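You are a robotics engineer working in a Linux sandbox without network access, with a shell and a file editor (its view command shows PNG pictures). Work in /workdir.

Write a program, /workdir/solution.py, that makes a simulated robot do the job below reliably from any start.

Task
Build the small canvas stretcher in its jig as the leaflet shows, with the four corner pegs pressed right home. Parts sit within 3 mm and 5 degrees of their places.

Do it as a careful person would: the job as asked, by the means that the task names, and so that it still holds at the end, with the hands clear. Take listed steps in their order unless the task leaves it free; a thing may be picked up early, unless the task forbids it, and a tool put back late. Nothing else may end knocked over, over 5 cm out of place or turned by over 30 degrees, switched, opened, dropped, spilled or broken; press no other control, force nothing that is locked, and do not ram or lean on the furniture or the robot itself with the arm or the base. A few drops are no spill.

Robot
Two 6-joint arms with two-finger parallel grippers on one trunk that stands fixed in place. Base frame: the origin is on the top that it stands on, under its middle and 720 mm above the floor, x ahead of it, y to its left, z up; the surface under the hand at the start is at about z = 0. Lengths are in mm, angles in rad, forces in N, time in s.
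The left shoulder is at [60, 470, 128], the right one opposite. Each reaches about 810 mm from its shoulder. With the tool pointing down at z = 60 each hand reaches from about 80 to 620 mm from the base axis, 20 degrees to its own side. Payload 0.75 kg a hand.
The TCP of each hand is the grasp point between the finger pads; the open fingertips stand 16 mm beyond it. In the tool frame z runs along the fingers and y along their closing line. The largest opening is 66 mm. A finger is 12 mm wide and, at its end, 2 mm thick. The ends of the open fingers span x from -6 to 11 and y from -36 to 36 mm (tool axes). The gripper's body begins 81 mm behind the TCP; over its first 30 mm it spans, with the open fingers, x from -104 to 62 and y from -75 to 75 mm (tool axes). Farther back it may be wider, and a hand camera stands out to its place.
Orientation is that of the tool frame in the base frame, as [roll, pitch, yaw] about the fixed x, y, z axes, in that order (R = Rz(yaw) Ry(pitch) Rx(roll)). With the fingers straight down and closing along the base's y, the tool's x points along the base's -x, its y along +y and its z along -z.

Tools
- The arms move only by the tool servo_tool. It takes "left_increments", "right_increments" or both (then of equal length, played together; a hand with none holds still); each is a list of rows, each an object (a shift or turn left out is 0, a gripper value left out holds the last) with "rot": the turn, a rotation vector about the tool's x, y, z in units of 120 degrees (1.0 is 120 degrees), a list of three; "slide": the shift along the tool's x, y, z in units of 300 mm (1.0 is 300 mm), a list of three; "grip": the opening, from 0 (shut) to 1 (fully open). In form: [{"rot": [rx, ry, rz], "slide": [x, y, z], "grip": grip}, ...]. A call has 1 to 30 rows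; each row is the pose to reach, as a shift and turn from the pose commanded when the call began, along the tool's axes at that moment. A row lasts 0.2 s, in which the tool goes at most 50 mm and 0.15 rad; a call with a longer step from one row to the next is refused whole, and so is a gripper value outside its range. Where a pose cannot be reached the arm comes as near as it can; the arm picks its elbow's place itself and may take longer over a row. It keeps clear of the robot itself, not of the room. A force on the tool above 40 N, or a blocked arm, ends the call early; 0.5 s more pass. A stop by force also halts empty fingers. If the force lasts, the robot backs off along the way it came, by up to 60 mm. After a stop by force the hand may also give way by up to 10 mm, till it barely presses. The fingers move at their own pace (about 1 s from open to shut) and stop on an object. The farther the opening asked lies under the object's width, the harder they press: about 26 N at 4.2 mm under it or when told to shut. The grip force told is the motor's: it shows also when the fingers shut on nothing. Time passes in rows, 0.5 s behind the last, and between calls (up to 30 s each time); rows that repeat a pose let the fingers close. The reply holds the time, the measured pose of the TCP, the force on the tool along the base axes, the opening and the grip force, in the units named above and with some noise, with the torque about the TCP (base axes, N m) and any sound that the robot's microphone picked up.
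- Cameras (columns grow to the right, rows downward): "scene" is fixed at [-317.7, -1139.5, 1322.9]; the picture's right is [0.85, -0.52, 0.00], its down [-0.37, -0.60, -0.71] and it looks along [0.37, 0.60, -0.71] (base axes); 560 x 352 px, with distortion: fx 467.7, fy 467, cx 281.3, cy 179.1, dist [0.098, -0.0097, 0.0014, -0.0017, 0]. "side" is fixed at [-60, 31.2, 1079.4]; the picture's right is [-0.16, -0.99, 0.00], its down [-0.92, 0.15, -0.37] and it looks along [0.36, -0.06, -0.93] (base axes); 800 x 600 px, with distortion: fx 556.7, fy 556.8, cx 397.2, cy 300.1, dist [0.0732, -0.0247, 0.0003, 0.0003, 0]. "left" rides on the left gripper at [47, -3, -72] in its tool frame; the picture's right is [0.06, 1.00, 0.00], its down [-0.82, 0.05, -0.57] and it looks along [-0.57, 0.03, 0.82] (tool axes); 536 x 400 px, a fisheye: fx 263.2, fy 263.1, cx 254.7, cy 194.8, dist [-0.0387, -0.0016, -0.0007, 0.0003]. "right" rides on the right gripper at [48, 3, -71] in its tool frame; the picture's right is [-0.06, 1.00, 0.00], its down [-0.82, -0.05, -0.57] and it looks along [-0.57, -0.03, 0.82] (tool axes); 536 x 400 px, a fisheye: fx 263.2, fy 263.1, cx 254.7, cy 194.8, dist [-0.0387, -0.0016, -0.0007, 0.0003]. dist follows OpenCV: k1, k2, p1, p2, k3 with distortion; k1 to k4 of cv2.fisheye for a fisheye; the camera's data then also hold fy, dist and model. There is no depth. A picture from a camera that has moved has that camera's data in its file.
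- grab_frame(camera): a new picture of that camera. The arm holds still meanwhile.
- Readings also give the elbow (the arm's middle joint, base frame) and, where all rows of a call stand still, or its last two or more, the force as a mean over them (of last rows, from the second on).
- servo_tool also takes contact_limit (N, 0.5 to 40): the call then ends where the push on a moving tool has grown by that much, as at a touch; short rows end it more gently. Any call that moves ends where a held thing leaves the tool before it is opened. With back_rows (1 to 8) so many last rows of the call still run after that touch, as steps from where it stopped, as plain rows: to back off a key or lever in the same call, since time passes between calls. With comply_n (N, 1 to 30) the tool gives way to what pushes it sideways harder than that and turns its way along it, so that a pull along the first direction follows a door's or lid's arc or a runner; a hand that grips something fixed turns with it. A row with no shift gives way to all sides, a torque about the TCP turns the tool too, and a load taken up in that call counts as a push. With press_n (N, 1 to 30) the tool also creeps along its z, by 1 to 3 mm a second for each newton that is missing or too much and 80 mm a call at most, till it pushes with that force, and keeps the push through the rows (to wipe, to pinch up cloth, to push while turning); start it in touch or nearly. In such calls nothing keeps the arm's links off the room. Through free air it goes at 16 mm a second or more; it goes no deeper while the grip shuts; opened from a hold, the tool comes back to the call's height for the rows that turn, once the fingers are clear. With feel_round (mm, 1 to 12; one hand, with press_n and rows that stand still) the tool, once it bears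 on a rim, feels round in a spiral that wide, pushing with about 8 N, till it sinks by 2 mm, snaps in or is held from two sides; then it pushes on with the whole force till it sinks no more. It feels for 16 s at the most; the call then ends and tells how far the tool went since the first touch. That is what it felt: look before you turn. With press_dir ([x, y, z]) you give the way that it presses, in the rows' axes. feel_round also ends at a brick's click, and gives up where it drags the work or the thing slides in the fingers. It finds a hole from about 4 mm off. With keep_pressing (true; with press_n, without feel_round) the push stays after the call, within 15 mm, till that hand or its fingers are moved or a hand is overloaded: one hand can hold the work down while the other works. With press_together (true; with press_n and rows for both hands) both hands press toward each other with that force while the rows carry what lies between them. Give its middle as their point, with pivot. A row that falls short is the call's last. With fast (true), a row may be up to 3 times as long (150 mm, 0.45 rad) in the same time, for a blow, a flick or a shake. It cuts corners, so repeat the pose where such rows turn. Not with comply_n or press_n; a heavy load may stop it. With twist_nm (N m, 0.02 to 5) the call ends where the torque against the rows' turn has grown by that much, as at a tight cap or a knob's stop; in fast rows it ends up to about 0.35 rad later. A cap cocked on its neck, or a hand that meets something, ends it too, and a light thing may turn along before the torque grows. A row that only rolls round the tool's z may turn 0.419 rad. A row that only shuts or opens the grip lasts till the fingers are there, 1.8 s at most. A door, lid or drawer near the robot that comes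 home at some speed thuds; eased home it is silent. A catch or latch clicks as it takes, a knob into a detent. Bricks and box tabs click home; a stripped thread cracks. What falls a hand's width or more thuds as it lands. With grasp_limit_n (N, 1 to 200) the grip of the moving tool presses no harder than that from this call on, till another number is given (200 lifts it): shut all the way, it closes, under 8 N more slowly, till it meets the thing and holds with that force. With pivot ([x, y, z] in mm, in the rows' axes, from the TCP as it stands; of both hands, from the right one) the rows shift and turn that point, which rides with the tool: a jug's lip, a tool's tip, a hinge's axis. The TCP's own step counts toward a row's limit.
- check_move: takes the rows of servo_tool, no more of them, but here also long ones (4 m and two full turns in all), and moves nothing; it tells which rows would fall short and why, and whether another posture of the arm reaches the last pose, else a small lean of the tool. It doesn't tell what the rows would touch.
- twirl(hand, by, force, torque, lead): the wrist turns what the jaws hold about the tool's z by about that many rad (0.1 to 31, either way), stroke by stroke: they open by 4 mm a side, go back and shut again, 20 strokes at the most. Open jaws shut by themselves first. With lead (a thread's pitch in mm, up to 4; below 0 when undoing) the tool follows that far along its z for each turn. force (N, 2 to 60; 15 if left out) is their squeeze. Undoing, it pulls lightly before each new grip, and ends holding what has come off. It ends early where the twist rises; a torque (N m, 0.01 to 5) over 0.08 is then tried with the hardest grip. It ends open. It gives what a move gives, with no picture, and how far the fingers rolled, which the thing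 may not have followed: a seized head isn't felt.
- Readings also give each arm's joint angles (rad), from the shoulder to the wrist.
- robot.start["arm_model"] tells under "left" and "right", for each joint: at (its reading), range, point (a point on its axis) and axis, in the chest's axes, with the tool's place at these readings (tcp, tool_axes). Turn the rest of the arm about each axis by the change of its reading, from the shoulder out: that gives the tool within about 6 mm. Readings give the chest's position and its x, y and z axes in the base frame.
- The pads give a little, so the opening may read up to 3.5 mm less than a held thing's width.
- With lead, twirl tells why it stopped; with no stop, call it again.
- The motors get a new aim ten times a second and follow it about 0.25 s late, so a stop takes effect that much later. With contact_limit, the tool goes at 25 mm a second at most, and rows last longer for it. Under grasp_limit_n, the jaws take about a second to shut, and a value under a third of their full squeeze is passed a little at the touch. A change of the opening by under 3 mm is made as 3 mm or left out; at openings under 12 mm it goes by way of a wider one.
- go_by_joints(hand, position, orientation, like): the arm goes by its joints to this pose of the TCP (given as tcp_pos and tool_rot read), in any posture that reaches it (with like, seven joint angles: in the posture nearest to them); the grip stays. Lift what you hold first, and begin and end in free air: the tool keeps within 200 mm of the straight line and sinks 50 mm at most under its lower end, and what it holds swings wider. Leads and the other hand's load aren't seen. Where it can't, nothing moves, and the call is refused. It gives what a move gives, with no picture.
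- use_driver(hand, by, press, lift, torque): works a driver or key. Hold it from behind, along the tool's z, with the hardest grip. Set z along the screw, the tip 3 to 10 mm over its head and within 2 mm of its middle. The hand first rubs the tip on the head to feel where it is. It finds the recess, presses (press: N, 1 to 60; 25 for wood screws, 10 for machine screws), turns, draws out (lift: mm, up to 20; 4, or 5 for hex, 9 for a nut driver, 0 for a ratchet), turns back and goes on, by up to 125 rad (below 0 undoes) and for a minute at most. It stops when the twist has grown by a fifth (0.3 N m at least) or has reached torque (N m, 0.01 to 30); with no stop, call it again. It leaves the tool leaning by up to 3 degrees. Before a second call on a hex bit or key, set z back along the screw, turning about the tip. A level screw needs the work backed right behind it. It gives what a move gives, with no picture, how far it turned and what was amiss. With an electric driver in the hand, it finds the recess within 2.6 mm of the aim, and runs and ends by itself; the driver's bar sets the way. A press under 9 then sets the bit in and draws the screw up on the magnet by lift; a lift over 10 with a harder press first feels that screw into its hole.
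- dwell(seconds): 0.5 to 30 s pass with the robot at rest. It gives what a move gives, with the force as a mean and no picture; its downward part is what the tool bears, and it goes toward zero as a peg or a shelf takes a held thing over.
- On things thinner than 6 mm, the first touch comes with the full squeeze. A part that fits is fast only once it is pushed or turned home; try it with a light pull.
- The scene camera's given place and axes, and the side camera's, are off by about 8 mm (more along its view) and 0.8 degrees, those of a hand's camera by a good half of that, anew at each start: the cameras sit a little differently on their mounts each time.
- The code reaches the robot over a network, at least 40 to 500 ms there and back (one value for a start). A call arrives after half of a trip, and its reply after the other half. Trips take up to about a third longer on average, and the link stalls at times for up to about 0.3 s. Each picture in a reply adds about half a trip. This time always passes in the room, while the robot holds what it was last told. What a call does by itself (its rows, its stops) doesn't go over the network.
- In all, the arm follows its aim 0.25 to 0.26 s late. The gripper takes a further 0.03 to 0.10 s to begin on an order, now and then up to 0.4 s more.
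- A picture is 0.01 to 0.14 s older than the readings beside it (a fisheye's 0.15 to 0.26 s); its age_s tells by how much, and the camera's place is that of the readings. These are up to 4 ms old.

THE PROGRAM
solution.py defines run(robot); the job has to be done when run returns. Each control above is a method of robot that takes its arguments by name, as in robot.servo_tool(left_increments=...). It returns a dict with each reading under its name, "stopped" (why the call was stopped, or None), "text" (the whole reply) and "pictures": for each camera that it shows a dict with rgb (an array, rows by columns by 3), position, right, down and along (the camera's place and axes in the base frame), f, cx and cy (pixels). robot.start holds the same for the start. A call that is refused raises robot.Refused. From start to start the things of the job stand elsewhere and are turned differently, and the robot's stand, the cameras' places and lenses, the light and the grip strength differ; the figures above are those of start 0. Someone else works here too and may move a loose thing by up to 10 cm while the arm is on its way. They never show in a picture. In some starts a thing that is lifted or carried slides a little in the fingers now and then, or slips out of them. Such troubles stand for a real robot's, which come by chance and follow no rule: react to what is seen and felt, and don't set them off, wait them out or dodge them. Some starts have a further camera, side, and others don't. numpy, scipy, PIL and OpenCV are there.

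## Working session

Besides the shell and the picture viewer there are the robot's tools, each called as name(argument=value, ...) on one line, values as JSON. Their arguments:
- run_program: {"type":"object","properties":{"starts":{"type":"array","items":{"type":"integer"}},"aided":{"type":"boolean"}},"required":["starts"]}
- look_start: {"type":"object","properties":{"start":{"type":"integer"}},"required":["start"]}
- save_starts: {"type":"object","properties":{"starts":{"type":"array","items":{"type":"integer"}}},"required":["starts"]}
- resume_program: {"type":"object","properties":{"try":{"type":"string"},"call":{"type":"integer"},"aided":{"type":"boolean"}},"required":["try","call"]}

Start 0 reads:
time_s: 0.0
left_tcp_pos: [395.0, 469.5, 240.9]
left_tool_rot: [3.138, -0.021, 3.135]
left_ft_force: [-0.1, 0.3, 0.6]
left_wrist_torque: [-0.01, 0.0, -0.02]
left_opening: 65.9
left_grip_force: 0.0
left_joint angles: [0.003, -0.066, 0.0, 1.606, -0.003, 1.623, -0.005]
left_elbow: [98.9, 470.0, 430.9]
right_tcp_pos: [285.6, -362.2, 248.7]
right_tool_rot: [-3.134, -0.016, -3.14]
right_ft_force: [-0.2, 0.1, -0.3]
right_wrist_torque: [0.0, 0.05, 0.05]
right_opening: 65.9
right_grip_force: 0.1
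right_joint angles: [0.445, -0.347, 0.0, 1.859, 0.002, 1.649, 0.443]
right_elbow: [18.0, -490.0, 430.1]
chest position: [-0.0, 0.0, 128.0]
chest axes: [[1.0, 0.0, 0.0], [0.0, 1.0, 0.0], [0.0, 0.0, 1.0]]
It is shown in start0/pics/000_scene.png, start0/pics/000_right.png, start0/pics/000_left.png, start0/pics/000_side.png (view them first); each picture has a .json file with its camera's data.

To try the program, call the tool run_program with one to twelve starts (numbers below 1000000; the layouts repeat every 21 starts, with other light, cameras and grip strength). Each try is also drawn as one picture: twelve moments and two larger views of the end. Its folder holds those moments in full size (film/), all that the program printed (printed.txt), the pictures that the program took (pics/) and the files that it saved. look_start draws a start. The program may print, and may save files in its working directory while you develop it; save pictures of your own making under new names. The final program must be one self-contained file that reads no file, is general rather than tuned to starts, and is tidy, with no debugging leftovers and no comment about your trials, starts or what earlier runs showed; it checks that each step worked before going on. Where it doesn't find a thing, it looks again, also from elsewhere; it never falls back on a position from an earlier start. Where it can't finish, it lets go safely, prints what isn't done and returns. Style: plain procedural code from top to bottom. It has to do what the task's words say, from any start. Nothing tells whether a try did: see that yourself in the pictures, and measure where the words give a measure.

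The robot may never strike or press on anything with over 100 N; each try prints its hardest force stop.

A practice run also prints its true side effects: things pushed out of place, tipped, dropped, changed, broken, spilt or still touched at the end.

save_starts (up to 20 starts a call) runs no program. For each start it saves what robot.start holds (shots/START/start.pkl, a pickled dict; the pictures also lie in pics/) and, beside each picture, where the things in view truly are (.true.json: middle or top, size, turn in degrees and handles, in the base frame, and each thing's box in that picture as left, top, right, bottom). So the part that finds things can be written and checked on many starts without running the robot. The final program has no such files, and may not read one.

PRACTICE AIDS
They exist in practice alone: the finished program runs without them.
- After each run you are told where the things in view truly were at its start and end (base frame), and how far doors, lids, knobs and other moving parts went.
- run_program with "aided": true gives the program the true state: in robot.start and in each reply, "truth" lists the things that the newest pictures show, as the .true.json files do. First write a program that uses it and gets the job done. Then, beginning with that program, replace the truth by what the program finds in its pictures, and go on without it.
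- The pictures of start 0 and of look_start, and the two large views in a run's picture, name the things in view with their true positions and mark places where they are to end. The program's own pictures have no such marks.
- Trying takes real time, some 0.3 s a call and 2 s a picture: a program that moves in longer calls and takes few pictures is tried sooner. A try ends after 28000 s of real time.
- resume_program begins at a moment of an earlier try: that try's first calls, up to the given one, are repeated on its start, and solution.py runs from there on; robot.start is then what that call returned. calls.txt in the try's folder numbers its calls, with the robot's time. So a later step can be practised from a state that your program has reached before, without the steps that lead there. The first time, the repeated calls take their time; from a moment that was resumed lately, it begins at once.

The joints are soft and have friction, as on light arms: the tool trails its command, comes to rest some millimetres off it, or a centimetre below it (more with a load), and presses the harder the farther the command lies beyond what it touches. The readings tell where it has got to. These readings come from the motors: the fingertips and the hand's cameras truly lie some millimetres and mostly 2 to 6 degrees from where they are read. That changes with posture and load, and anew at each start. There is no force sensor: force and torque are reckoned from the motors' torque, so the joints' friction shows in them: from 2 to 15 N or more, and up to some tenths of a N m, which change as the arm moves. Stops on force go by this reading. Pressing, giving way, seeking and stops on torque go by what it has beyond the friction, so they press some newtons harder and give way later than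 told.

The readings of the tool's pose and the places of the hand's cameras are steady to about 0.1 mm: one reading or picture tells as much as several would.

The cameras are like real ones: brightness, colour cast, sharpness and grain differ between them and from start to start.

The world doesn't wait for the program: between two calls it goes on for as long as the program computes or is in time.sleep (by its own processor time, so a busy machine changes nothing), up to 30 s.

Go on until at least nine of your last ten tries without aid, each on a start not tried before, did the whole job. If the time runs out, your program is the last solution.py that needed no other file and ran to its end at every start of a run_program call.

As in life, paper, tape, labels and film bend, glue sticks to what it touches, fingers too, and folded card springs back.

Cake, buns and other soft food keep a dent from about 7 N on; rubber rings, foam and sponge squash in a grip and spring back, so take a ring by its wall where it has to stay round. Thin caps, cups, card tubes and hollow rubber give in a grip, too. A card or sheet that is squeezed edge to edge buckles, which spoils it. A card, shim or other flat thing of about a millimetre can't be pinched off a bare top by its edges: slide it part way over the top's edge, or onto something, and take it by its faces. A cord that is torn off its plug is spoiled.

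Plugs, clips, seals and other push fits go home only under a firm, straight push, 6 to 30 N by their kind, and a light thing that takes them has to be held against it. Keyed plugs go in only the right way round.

```bash
cd /workdir; ls -laR . | head -60; nproc; free -g; python3 -V; python3 -c "import cv2, scipy, numpy; print(cv2.__version__, scipy.__version__, numpy.__version__)"
```

```text
.:
total 16
drwxr-xr-x  4 agent agent 4096 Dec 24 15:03 .
drwxr-xr-x 22 root  root  4096 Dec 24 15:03 ..
drwxr-xr-x  2 agent agent 4096 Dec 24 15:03 pics
drwxr-xr-x  3 agent agent 4096 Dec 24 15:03 start0

./pics:
total 8
drwxr-xr-x 2 agent agent 4096 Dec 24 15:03 .
drwxr-xr-x 4 agent agent 4096 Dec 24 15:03 ..

./start0:
total 12
drwxr-xr-x 3 agent agent 4096 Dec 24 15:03 .
drwxr-xr-x 4 agent agent 4096 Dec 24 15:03 ..
drwxr-xr-x 2 agent agent 4096 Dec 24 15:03 pics

./start0/pics:
total 1580
drwxr-xr-x 2 agent agent   4096 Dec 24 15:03 .
drwxr-xr-x 3 agent agent   4096 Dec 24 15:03 ..
-rw-r--r-- 1 agent agent    273 Jan  1  1970 000_left.json
-rw-r--r-- 1 agent agent 261436 Jan  1  1970 000_left.png
-rw-r--r-- 1 agent agent    275 Jan  1  1970 000_right.json
-rw-r--r-- 1 agent agent 289554 Jan  1  1970 000_right.png
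-rw-r--r-- 1 agent agent    275 Jan  1  1970 000_scene.json
-rw-r--r-- 1 agent agent 329173 Jan  1  1970 000_scene.png
-rw-r--r-- 1 agent agent    272 Jan  1  1970 000_side.json
-rw-r--r-- 1 agent agent 707970 Jan  1  1970 000_side.png
2
               total        used        free      shared  buff/cache   available
Mem:               3           0           3           0           0           3
Swap:              0           0           0
Python 3.13.15
4.12.0 1.16.1 2.3.5
```

View /workdir/start0/pics/000_scene.png

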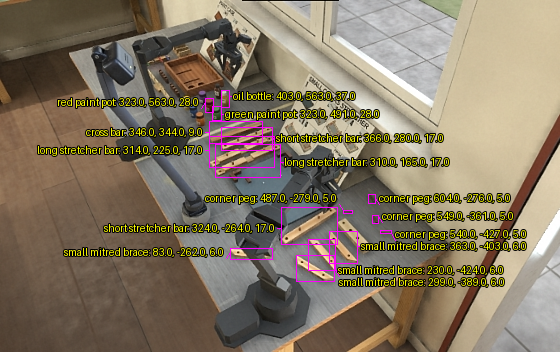

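View /workdir/start0/pics/000_side.png

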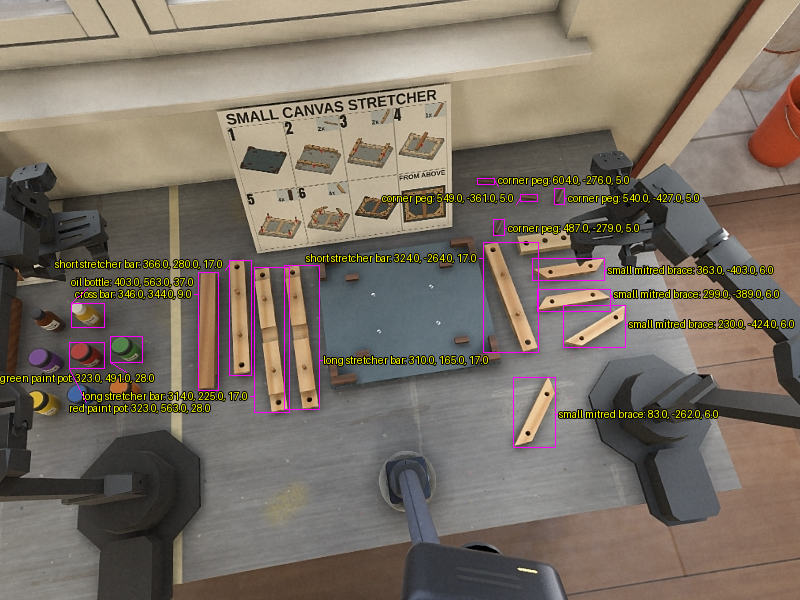

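View /workdir/start0/pics/000_right.png

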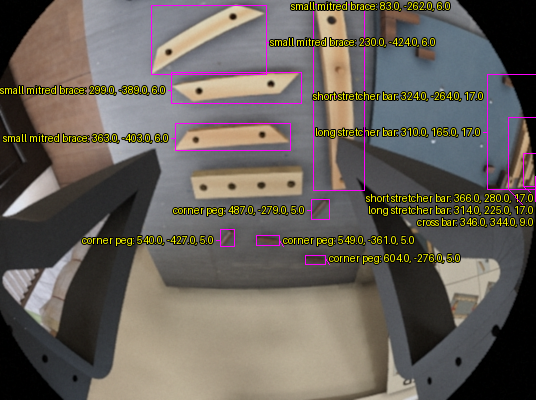

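View /workdir/start0/pics/000_left.png

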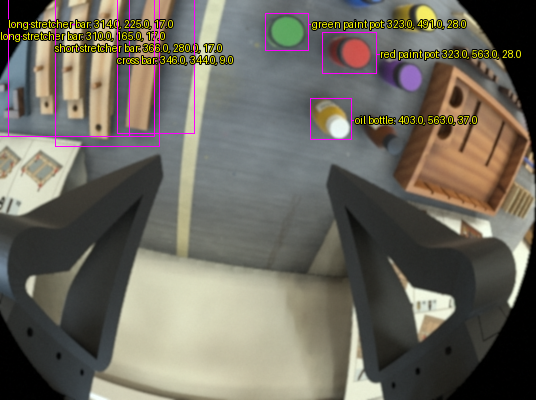

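save_starts(starts=[0,1,2,3,4,5,6,7,8,9,10,11,12,13,14,15,16,17,18,19])

```text
shots/0: start.pkl, pics/000_scene.true.json, pics/000_right.true.json, pics/000_left.true.json, pics/000_side.true.json
shots/1: start.pkl, pics/000_scene.true.json, pics/000_right.true.json, pics/000_left.true.json, pics/000_side.true.json
shots/2: start.pkl, pics/000_scene.true.json, pics/000_right.true.json, pics/000_left.true.json, pics/000_side.true.json
shots/3: start.pkl, pics/000_scene.true.json, pics/000_right.true.json, pics/000_left.true.json, pics/000_side.true.json
shots/4: start.pkl, pics/000_scene.true.json, pics/000_right.true.json, pics/000_left.true.json, pics/000_side.true.json
shots/5: start.pkl, pics/000_scene.true.json, pics/000_right.true.json, pics/000_left.true.json, pics/000_side.true.json
shots/6: start.pkl, pics/000_scene.true.json, pics/000_right.true.json, pics/000_left.true.json, pics/000_side.true.json
shots/7: start.pkl, pics/000_scene.true.json, pics/000_right.true.json, pics/000_left.true.json, pics/000_side.true.json
shots/8: start.pkl, pics/000_scene.true.json, pics/000_right.true.json, pics/000_left.true.json, pics/000_side.true.json
shots/9: start.pkl, pics/000_scene.true.json, pics/000_right.true.json, pics/000_left.true.json, pics/000_side.true.json
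shots/10: start.pkl, pics/000_scene.true.json, pics/000_right.true.json, pics/000_left.true.json, pics/000_side.true.json
shots/11: start.pkl, pics/000_scene.true.json, pics/000_right.true.json, pics/000_left.true.json, pics/000_side.true.json
shots/12: start.pkl, pics/000_scene.true.json, pics/000_right.true.json, pics/000_left.true.json, pics/000_side.true.json
shots/13: start.pkl, pics/000_scene.true.json, pics/000_right.true.json, pics/000_left.true.json, pics/000_side.true.json
shots/14: start.pkl, pics/000_scene.true.json, pics/000_right.true.json, pics/000_left.true.json, pics/000_side.true.json
shots/15: start.pkl, pics/000_scene.true.json, pics/000_right.true.json, pics/000_left.true.json, pics/000_side.true.json
shots/16: start.pkl, pics/000_scene.true.json, pics/000_right.true.json, pics/000_left.true.json, pics/000_side.true.json
shots/17: start.pkl, pics/000_scene.true.json, pics/000_right.true.json, pics/000_left.true.json, pics/000_side.true.json
shots/18: start.pkl, pics/000_scene.true.json, pics/000_right.true.json, pics/000_left.true.json, pics/000_side.true.json
shots/19: start.pkl, pics/000_scene.true.json, pics/000_right.true.json, pics/000_left.true.json, pics/000_side.true.json
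```

```bash
cd /workdir; cat start0/pics/*.json; ls -R shots | head -40
```

```text
{"position": [349.2, 466.9, 313.6], "right": [-0.0533, 0.9986, 0.0031], "down": [0.8297, 0.0425, 0.5565], "along": [0.5557, 0.0323, -0.8307], "f": 263.2, "cx": 254.7, "cy": 194.8, "fy": 263.1, "dist": [-0.0387, -0.0016, -0.0007, 0.0003], "model": "fisheye", "age_s": 0.163}{"position": [239.5, -359.4, 321.7], "right": [0.0573, 0.9983, -0.009], "down": [0.8263, -0.0423, 0.5617], "along": [0.5603, -0.0396, -0.8274], "f": 263.2, "cx": 254.7, "cy": 194.8, "fy": 263.1, "dist": [-0.0387, -0.0016, -0.0007, 0.0003], "model": "fisheye", "age_s": 0.203}{"position": [-317.7, -1139.5, 1322.9], "right": [0.8515, -0.5244, 0.0], "down": [-0.3708, -0.6022, -0.707], "along": [0.3707, 0.602, -0.7072], "f": 467.7, "cx": 281.3, "cy": 179.1, "fy": 467.0, "dist": [0.098, -0.0097, 0.0014, -0.0017, 0], "model": "radial", "age_s": 0.045}{"position": [-60.0, 31.2, 1079.4], "right": [-0.1581, -0.9874, 0.0], "down": [-0.918, 0.147, -0.3682], "along": [0.3636, -0.0582, -0.9297], "f": 556.7, "cx": 397.2, "cy": 300.1, "fy": 556.8, "dist": [0.0732, -0.0247, 0.0003, 0.0003, 0], "model": "radial", "age_s": 0.048}shots:
0
1
10
11
12
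13
14
15
16
17
18
19
2
3
4
5
6
7
8
9

shots/0:
pics
start.pkl

shots/0/pics:
000_left.json
000_left.png
000_left.true.json
000_right.json
000_right.png
000_right.true.json
000_scene.json
000_scene.png
000_scene.true.json
000_side.json
000_side.png
000_side.true.json
```

```bash
cd /workdir; cat shots/0/pics/000_side.true.json; echo; python3 -c "
import pickle
s=pickle.load(open('shots/0/start.pkl','rb'))
for k,v in s.items():
    if k!='pictures': print(k, v)
    else:
        for c,p in v.items(): print(c,{a:b for a,b in p.items() if a!='rgb'})
"
mkdir -p w; python3 -c "
import cv2
im=cv2.imread('shots/0/pics/000_side.png')
cv2.imwrite('w/a.png',cv2.resize(im[70:270,200:470],None,fx=5,fy=5,interpolation=cv2.INTER_CUBIC))
cv2.imwrite('w/b.png',cv2.resize(im[160:460,180:660],None,fx=3,fy=3,interpolation=cv2.INTER_CUBIC))
"
```

```text
{"time_s": 0.0, "things": [{"name": "long stretcher bar", "centre": [310.0, 165.0, 17.0], "size": [300.0, 30.0, 34.0], "yaw": 2.0, "tilt": 0, "foot_top_z": [0.0, 34.0], "box": [284, 265, 319, 409]}, {"name": "short stretcher bar", "centre": [366.0, 280.0, 17.0], "size": [240.0, 30.0, 34.0], "yaw": -1.0, "tilt": 0, "foot_top_z": [0.0, 34.0], "box": [229, 260, 251, 375]}, {"name": "long stretcher bar", "centre": [314.0, 225.0, 17.0], "size": [300.0, 30.0, 34.0], "yaw": 3.0, "tilt": 0, "foot_top_z": [0.0, 34.0], "box": [254, 267, 289, 412]}, {"name": "short stretcher bar", "centre": [324.0, -264.0, 17.0], "size": [240.0, 30.0, 34.0], "yaw": 7.0, "tilt": 0, "foot_top_z": [0.0, 34.0], "box": [483, 242, 538, 352]}, {"name": "cross bar", "centre": [346.0, 344.0, 9.0], "size": [240.0, 30.0, 18.0], "yaw": 177.0, "tilt": 0, "foot_top_z": [0.0, 18.0], "box": [198, 272, 218, 390]}, {"name": "small mitred brace", "centre": [83.0, -262.0, 6.0], "size":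 [151.0, 24.0, 12.0], "yaw": 141.0, "tilt": 0, "foot_top_z": [0.0, 12.0], "box": [513, 377, 555, 447]}, {"name": "small mitred brace", "centre": [230.0, -424.0, 6.0], "size": [151.0, 24.0, 12.0], "yaw": 112.0, "tilt": 0, "foot_top_z": [0.0, 12.0], "box": [563, 305, 625, 347]}, {"name": "small mitred brace", "centre": [299.0, -389.0, 6.0], "size": [151.0, 24.0, 12.0], "yaw": -89.0, "tilt": 0, "foot_top_z": [0.0, 12.0], "box": [537, 289, 610, 311]}, {"name": "small mitred brace", "centre": [363.0, -403.0, 6.0], "size": [151.0, 24.0, 12.0], "yaw": 91.0, "tilt": 0, "foot_top_z": [0.0, 12.0], "box": [532, 258, 604, 280]}, {"name": "corner peg", "centre": [487.0, -279.0, 5.0], "size": [10.0, 10.0, 36.0], "yaw": -119.0, "tilt": 90, "foot_top_z": [0.0, 10.0], "box": [493, 219, 504, 235]}, {"name": "corner peg", "centre": [604.0, -276.0, 5.0], "size": [10.0, 10.0, 36.0], "yaw": 166.0, "tilt": 90, "foot_top_z": [0.0, 10.0], "box": [477, 178, 494, 184]}, {"name": "corner peg", "centre": [549.0, -361.0, 5.0], "size": [10.0, 10.0, 36.0], "yaw": 164.0, "tilt": 90, "foot_top_z": [0.0, 10.0], "box": [520, 194, 537, 201]}, {"name": "corner peg", "centre": [540.0, -427.0, 5.0], "size": [10.0, 10.0, 36.0], "yaw": 55.0, "tilt": 90, "foot_top_z": [0.0, 10.0], "box": [554, 188, 564, 204]}, {"name": "green paint pot", "centre": [323.0, 491.0, 28.0], "size": [36.0, 36.0, 56.0], "yaw": -90.0, "tilt": 0, "foot_top_z": [0.0, 56.0], "box": [110, 336, 142, 362]}, {"name": "oil bottle", "centre": [403.0, 563.0, 37.0], "size": [32.0, 32.0, 74.0], "yaw": -90.0, "tilt": 0, "foot_top_z": [0.0, 74.0], "box": [71, 303, 104, 327]}, {"name": "red paint pot", "centre": [323.0, 563.0, 28.0], "size": [36.0, 36.0, 56.0], "yaw": -90.0, "tilt": 0, "foot_top_z": [0.0, 56.0], "box": [69, 342, 104, 368]}]}
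stopped None
text time_s: 0.0
left_tcp_pos: [395.0, 469.5, 240.9]
left_tool_rot: [3.138, -0.021, 3.135]
left_ft_force: [-0.1, 0.3, 0.6]
left_wrist_torque: [-0.01, 0.0, -0.02]
left_opening: 65.9
left_grip_force: 0.0
left_joint angles: [0.003, -0.066, 0.0, 1.606, -0.003, 1.623, -0.005]
left_elbow: [98.9, 470.0, 430.9]
right_tcp_pos: [285.6, -362.2, 248.7]
right_tool_rot: [-3.134, -0.016, -3.14]
right_ft_force: [-0.2, 0.1, -0.3]
right_wrist_torque: [0.0, 0.05, 0.05]
right_opening: 65.9
right_grip_force: 0.1
right_joint angles: [0.445, -0.347, 0.0, 1.859, 0.002, 1.649, 0.443]
right_elbow: [18.0, -490.0, 430.1]
chest position: [-0.0, 0.0, 128.0]
chest axes: [[1.0, 0.0, 0.0], [0.0, 1.0, 0.0], [0.0, 0.0, 1.0]]
time_s 0.0
left_tcp_pos [395.0, 469.5, 240.9]
left_tool_rot [3.138, -0.021, 3.135]
left_ft_force [-0.1, 0.3, 0.6]
left_wrist_torque [-0.01, 0.0, -0.02]
left_opening 65.9
left_grip_force 0.0
left_joint angles [0.003, -0.066, 0.0, 1.606, -0.003, 1.623, -0.005]
left_elbow [98.9, 470.0, 430.9]
right_tcp_pos [285.6, -362.2, 248.7]
right_tool_rot [-3.134, -0.016, -3.14]
right_ft_force [-0.2, 0.1, -0.3]
right_wrist_torque [0.0, 0.05, 0.05]
right_opening 65.9
right_grip_force 0.1
right_joint angles [0.445, -0.347, 0.0, 1.859, 0.002, 1.649, 0.443]
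right_elbow [18.0, -490.0, 430.1]
chest position [-0.0, 0.0, 128.0]
chest axes [[1.0, 0.0, 0.0], [0.0, 1.0, 0.0], [0.0, 0.0, 1.0]]
scene {'position': array([ -317.7, -1139.5,  1322.9]), 'right': array([ 0.8515, -0.5244,  0.    ]), 'down': array([-0.3708, -0.6022, -0.707 ]), 'along': array([ 0.3707,  0.602 , -0.7072]), 'f': 467.7, 'cx': 281.3, 'cy': 179.1, 'fy': 467.0, 'dist': array([ 0.098 , -0.0097,  0.0014, -0.0017,  0.    ]), 'model': 'radial', 'age_s': 0.045}
right {'position': array([ 239.5, -359.4,  321.7]), 'right': array([ 0.0573,  0.9983, -0.009 ]), 'down': array([ 0.8263, -0.0423,  0.5617]), 'along': array([ 0.5603, -0.0396, -0.8274]), 'f': 263.2, 'cx': 254.7, 'cy': 194.8, 'fy': 263.1, 'dist': array([-0.0387, -0.0016, -0.0007,  0.0003]), 'model': 'fisheye', 'age_s': 0.203}
left {'position': array([349.2, 466.9, 313.6]), 'right': array([-0.0533,  0.9986,  0.0031]), 'down': array([0.8297, 0.0425, 0.5565]), 'along': array([ 0.5557,  0.0323, -0.8307]), 'f': 263.2, 'cx': 254.7, 'cy': 194.8, 'fy': 263.1, 'dist': array([-0.0387, -0.0016, -0.0007,  0.0003]), 'model': 'fisheye', 'age_s': 0.163}
side {'position': array([ -60. ,   31.2, 1079.4]), 'right': array([-0.1581, -0.9874,  0.    ]), 'down': array([-0.918 ,  0.147 , -0.3682]), 'along': array([ 0.3636, -0.0582, -0.9297]), 'f': 556.7, 'cx': 397.2, 'cy': 300.1, 'fy': 556.8, 'dist': array([ 0.0732, -0.0247,  0.0003,  0.0003,  0.    ]), 'model': 'radial', 'age_s': 0.048}
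arm_model {'left': {'at': [0.00279, -0.0665, 0.0, 1.6064, -0.00279, 1.62403, -0.00506], 'range': [[-3.05433, 3.05433], [-1.81514, 1.22173], [0.0, 0.0], [0.03491, 3.10669], [-3.05433, 3.05433], [-1.8326, 2.19911], [-3.05433, 3.05433]], 'point': [[60.0, 470.0, -48.0], [60.0, 470.0, 0.0], [60.0, 470.0, 0.0], [99.5, 469.9, 303.3], [299.4, 469.3, 309.5], [399.3, 469.1, 312.6], [397.0, 469.3, 207.9]], 'axis': [[0.0, 0.0, -1.0], [0.0028, 1.0, 0.0], [0.0, 0.0, 0.0], [0.0028, 1.0, 0.0], [-0.9995, 0.0028, -0.031], [0.0027, 1.0, 0.0028], [0.0221, -0.0028, 0.9998]], 'slides': [False, False, False, False, False, False, False], 'tcp': [395.0, 469.6, 112.9], 'tool_axes': [[-0.9997, 0.007, 0.0214], [0.007, 1.0, 0.0027], [-0.0213, 0.0028, -0.9998]]}, 'right': {'at': [0.44541, -0.34732, 0.0, 1.85808, 0.00087, 1.64899, 0.44244], 'range': [[-3.05433, 3.05433], [-1.81514, 1.22173], [0.0, 0.0], [0.03491, 3.10669], [-3.05433, 3.05433], [-1.8326, 2.19911], [-3.05433, 3.05433]], 'point': [[60.0, -470.0, -48.0], [60.0, -470.0, 0.0], [60.0, -470.0, 0.0], [18.4, -489.9, 302.4], [198.5, -403.9, 314.4], [288.6, -360.9, 320.4], [286.9, -361.6, 215.7]], 'axis': [[0.0, 0.0, 1.0], [-0.4308, 0.9024, 0.0], [0.0, 0.0, 0.0], [-0.4308, 0.9024, 0.0], [0.9008, 0.4301, 0.06], [-0.4309, 0.9024, 0.0009], [-0.0168, -0.007, -0.9998]], 'slides': [False, False, False, False, False, False, False], 'tcp': [285.4, -362.3, 120.7], 'tool_axes': [[-0.9999, -0.0022, 0.016], [-0.0023, 1.0, -0.007], [-0.016, -0.007, -0.9998]]}}
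```

View /workdir/w/a.png

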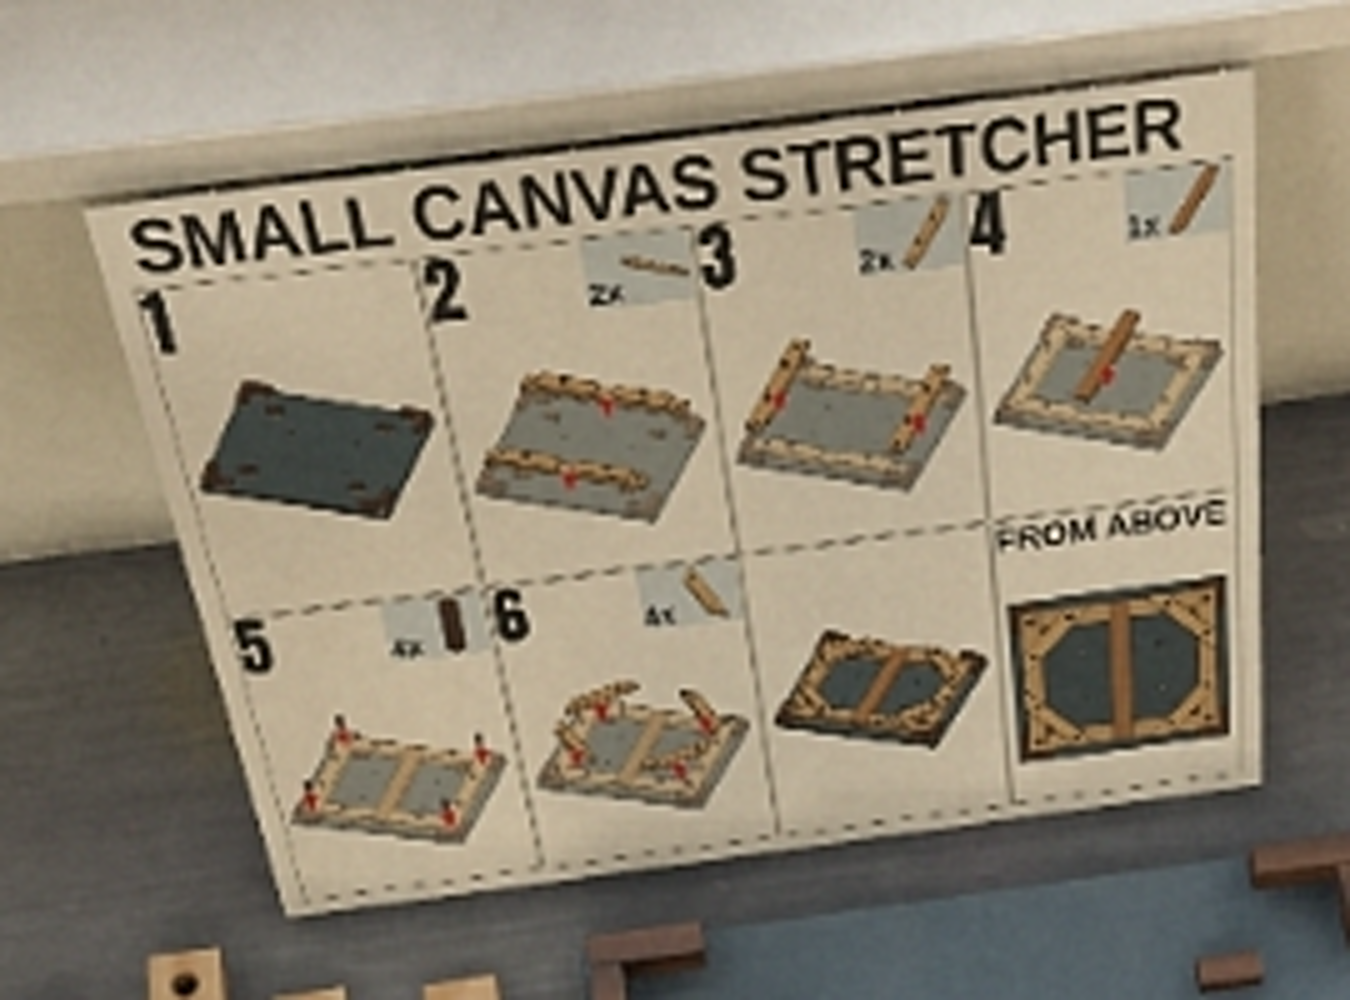

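View /workdir/w/b.png

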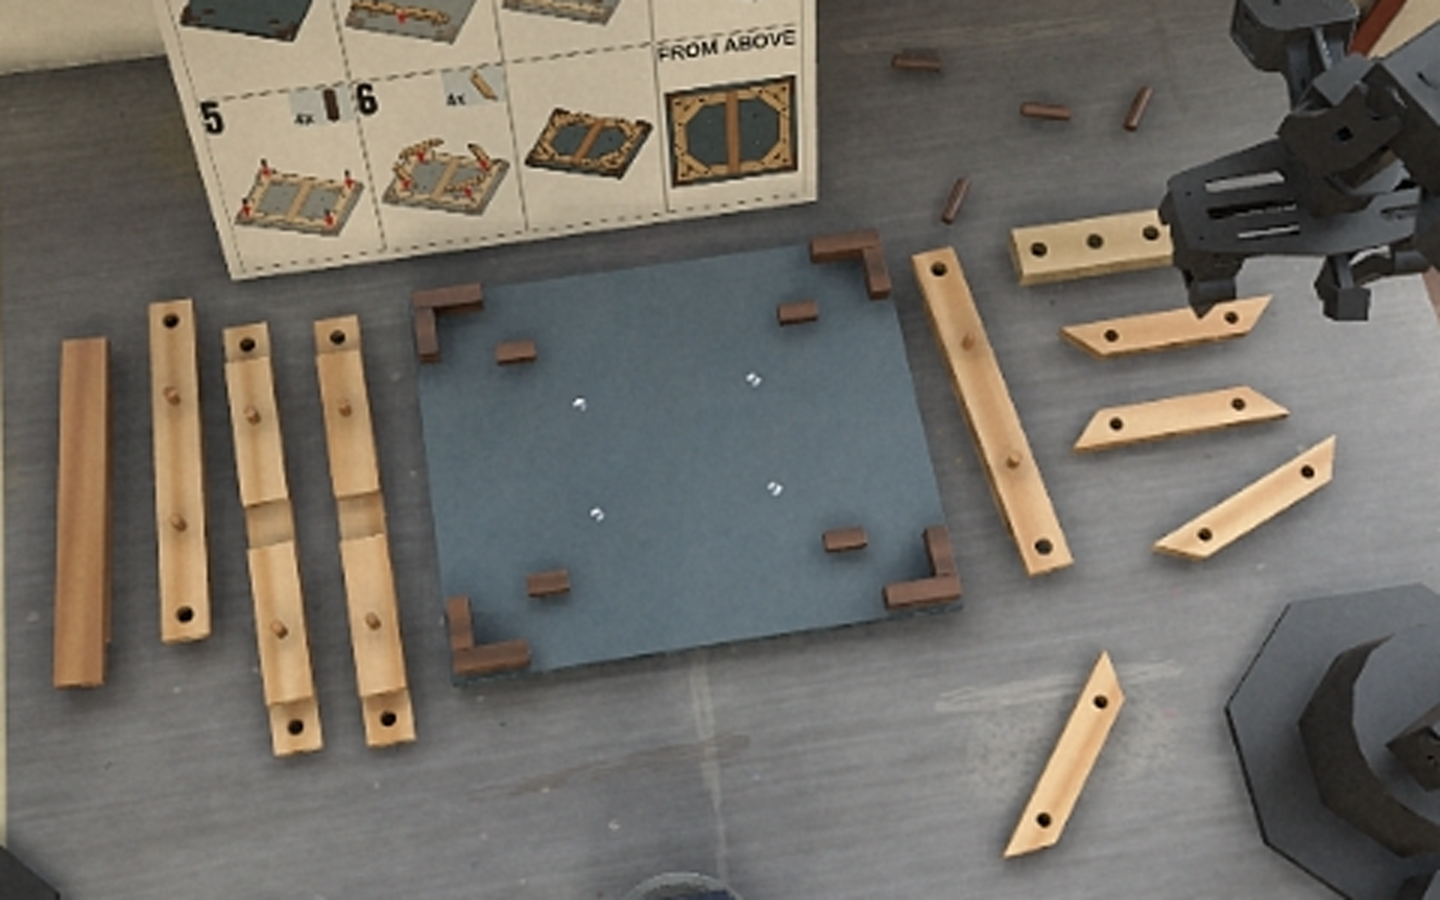

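```bash
cd /workdir; python3 -c "
import cv2, numpy as np
for k in range(0,20,4):
    ims=[cv2.imread(f'shots/{i}/pics/000_side.png') for i in range(k,k+4)]
    print([m.shape for m in ims])
    ims=[cv2.resize(m,(800,600)) for m in ims]
    for i,m in enumerate(ims): cv2.putText(m,str(k+i),(10,40),0,1.2,(0,0,255),2)
    cv2.imwrite(f'w/m{k}.png',np.vstack([np.hstack(ims[:2]),np.hstack(ims[2:])]))
"
```

```text
[(600, 800, 3), (600, 800, 3), (600, 800, 3), (600, 800, 3)]
[(600, 800, 3), (600, 800, 3), (600, 800, 3), (600, 800, 3)]
[(600, 800, 3), (600, 800, 3), (600, 800, 3), (600, 800, 3)]
[(600, 800, 3), (600, 800, 3), (600, 800, 3), (600, 800, 3)]
[(600, 800, 3), (600, 800, 3), (600, 800, 3), (600, 800, 3)]
```

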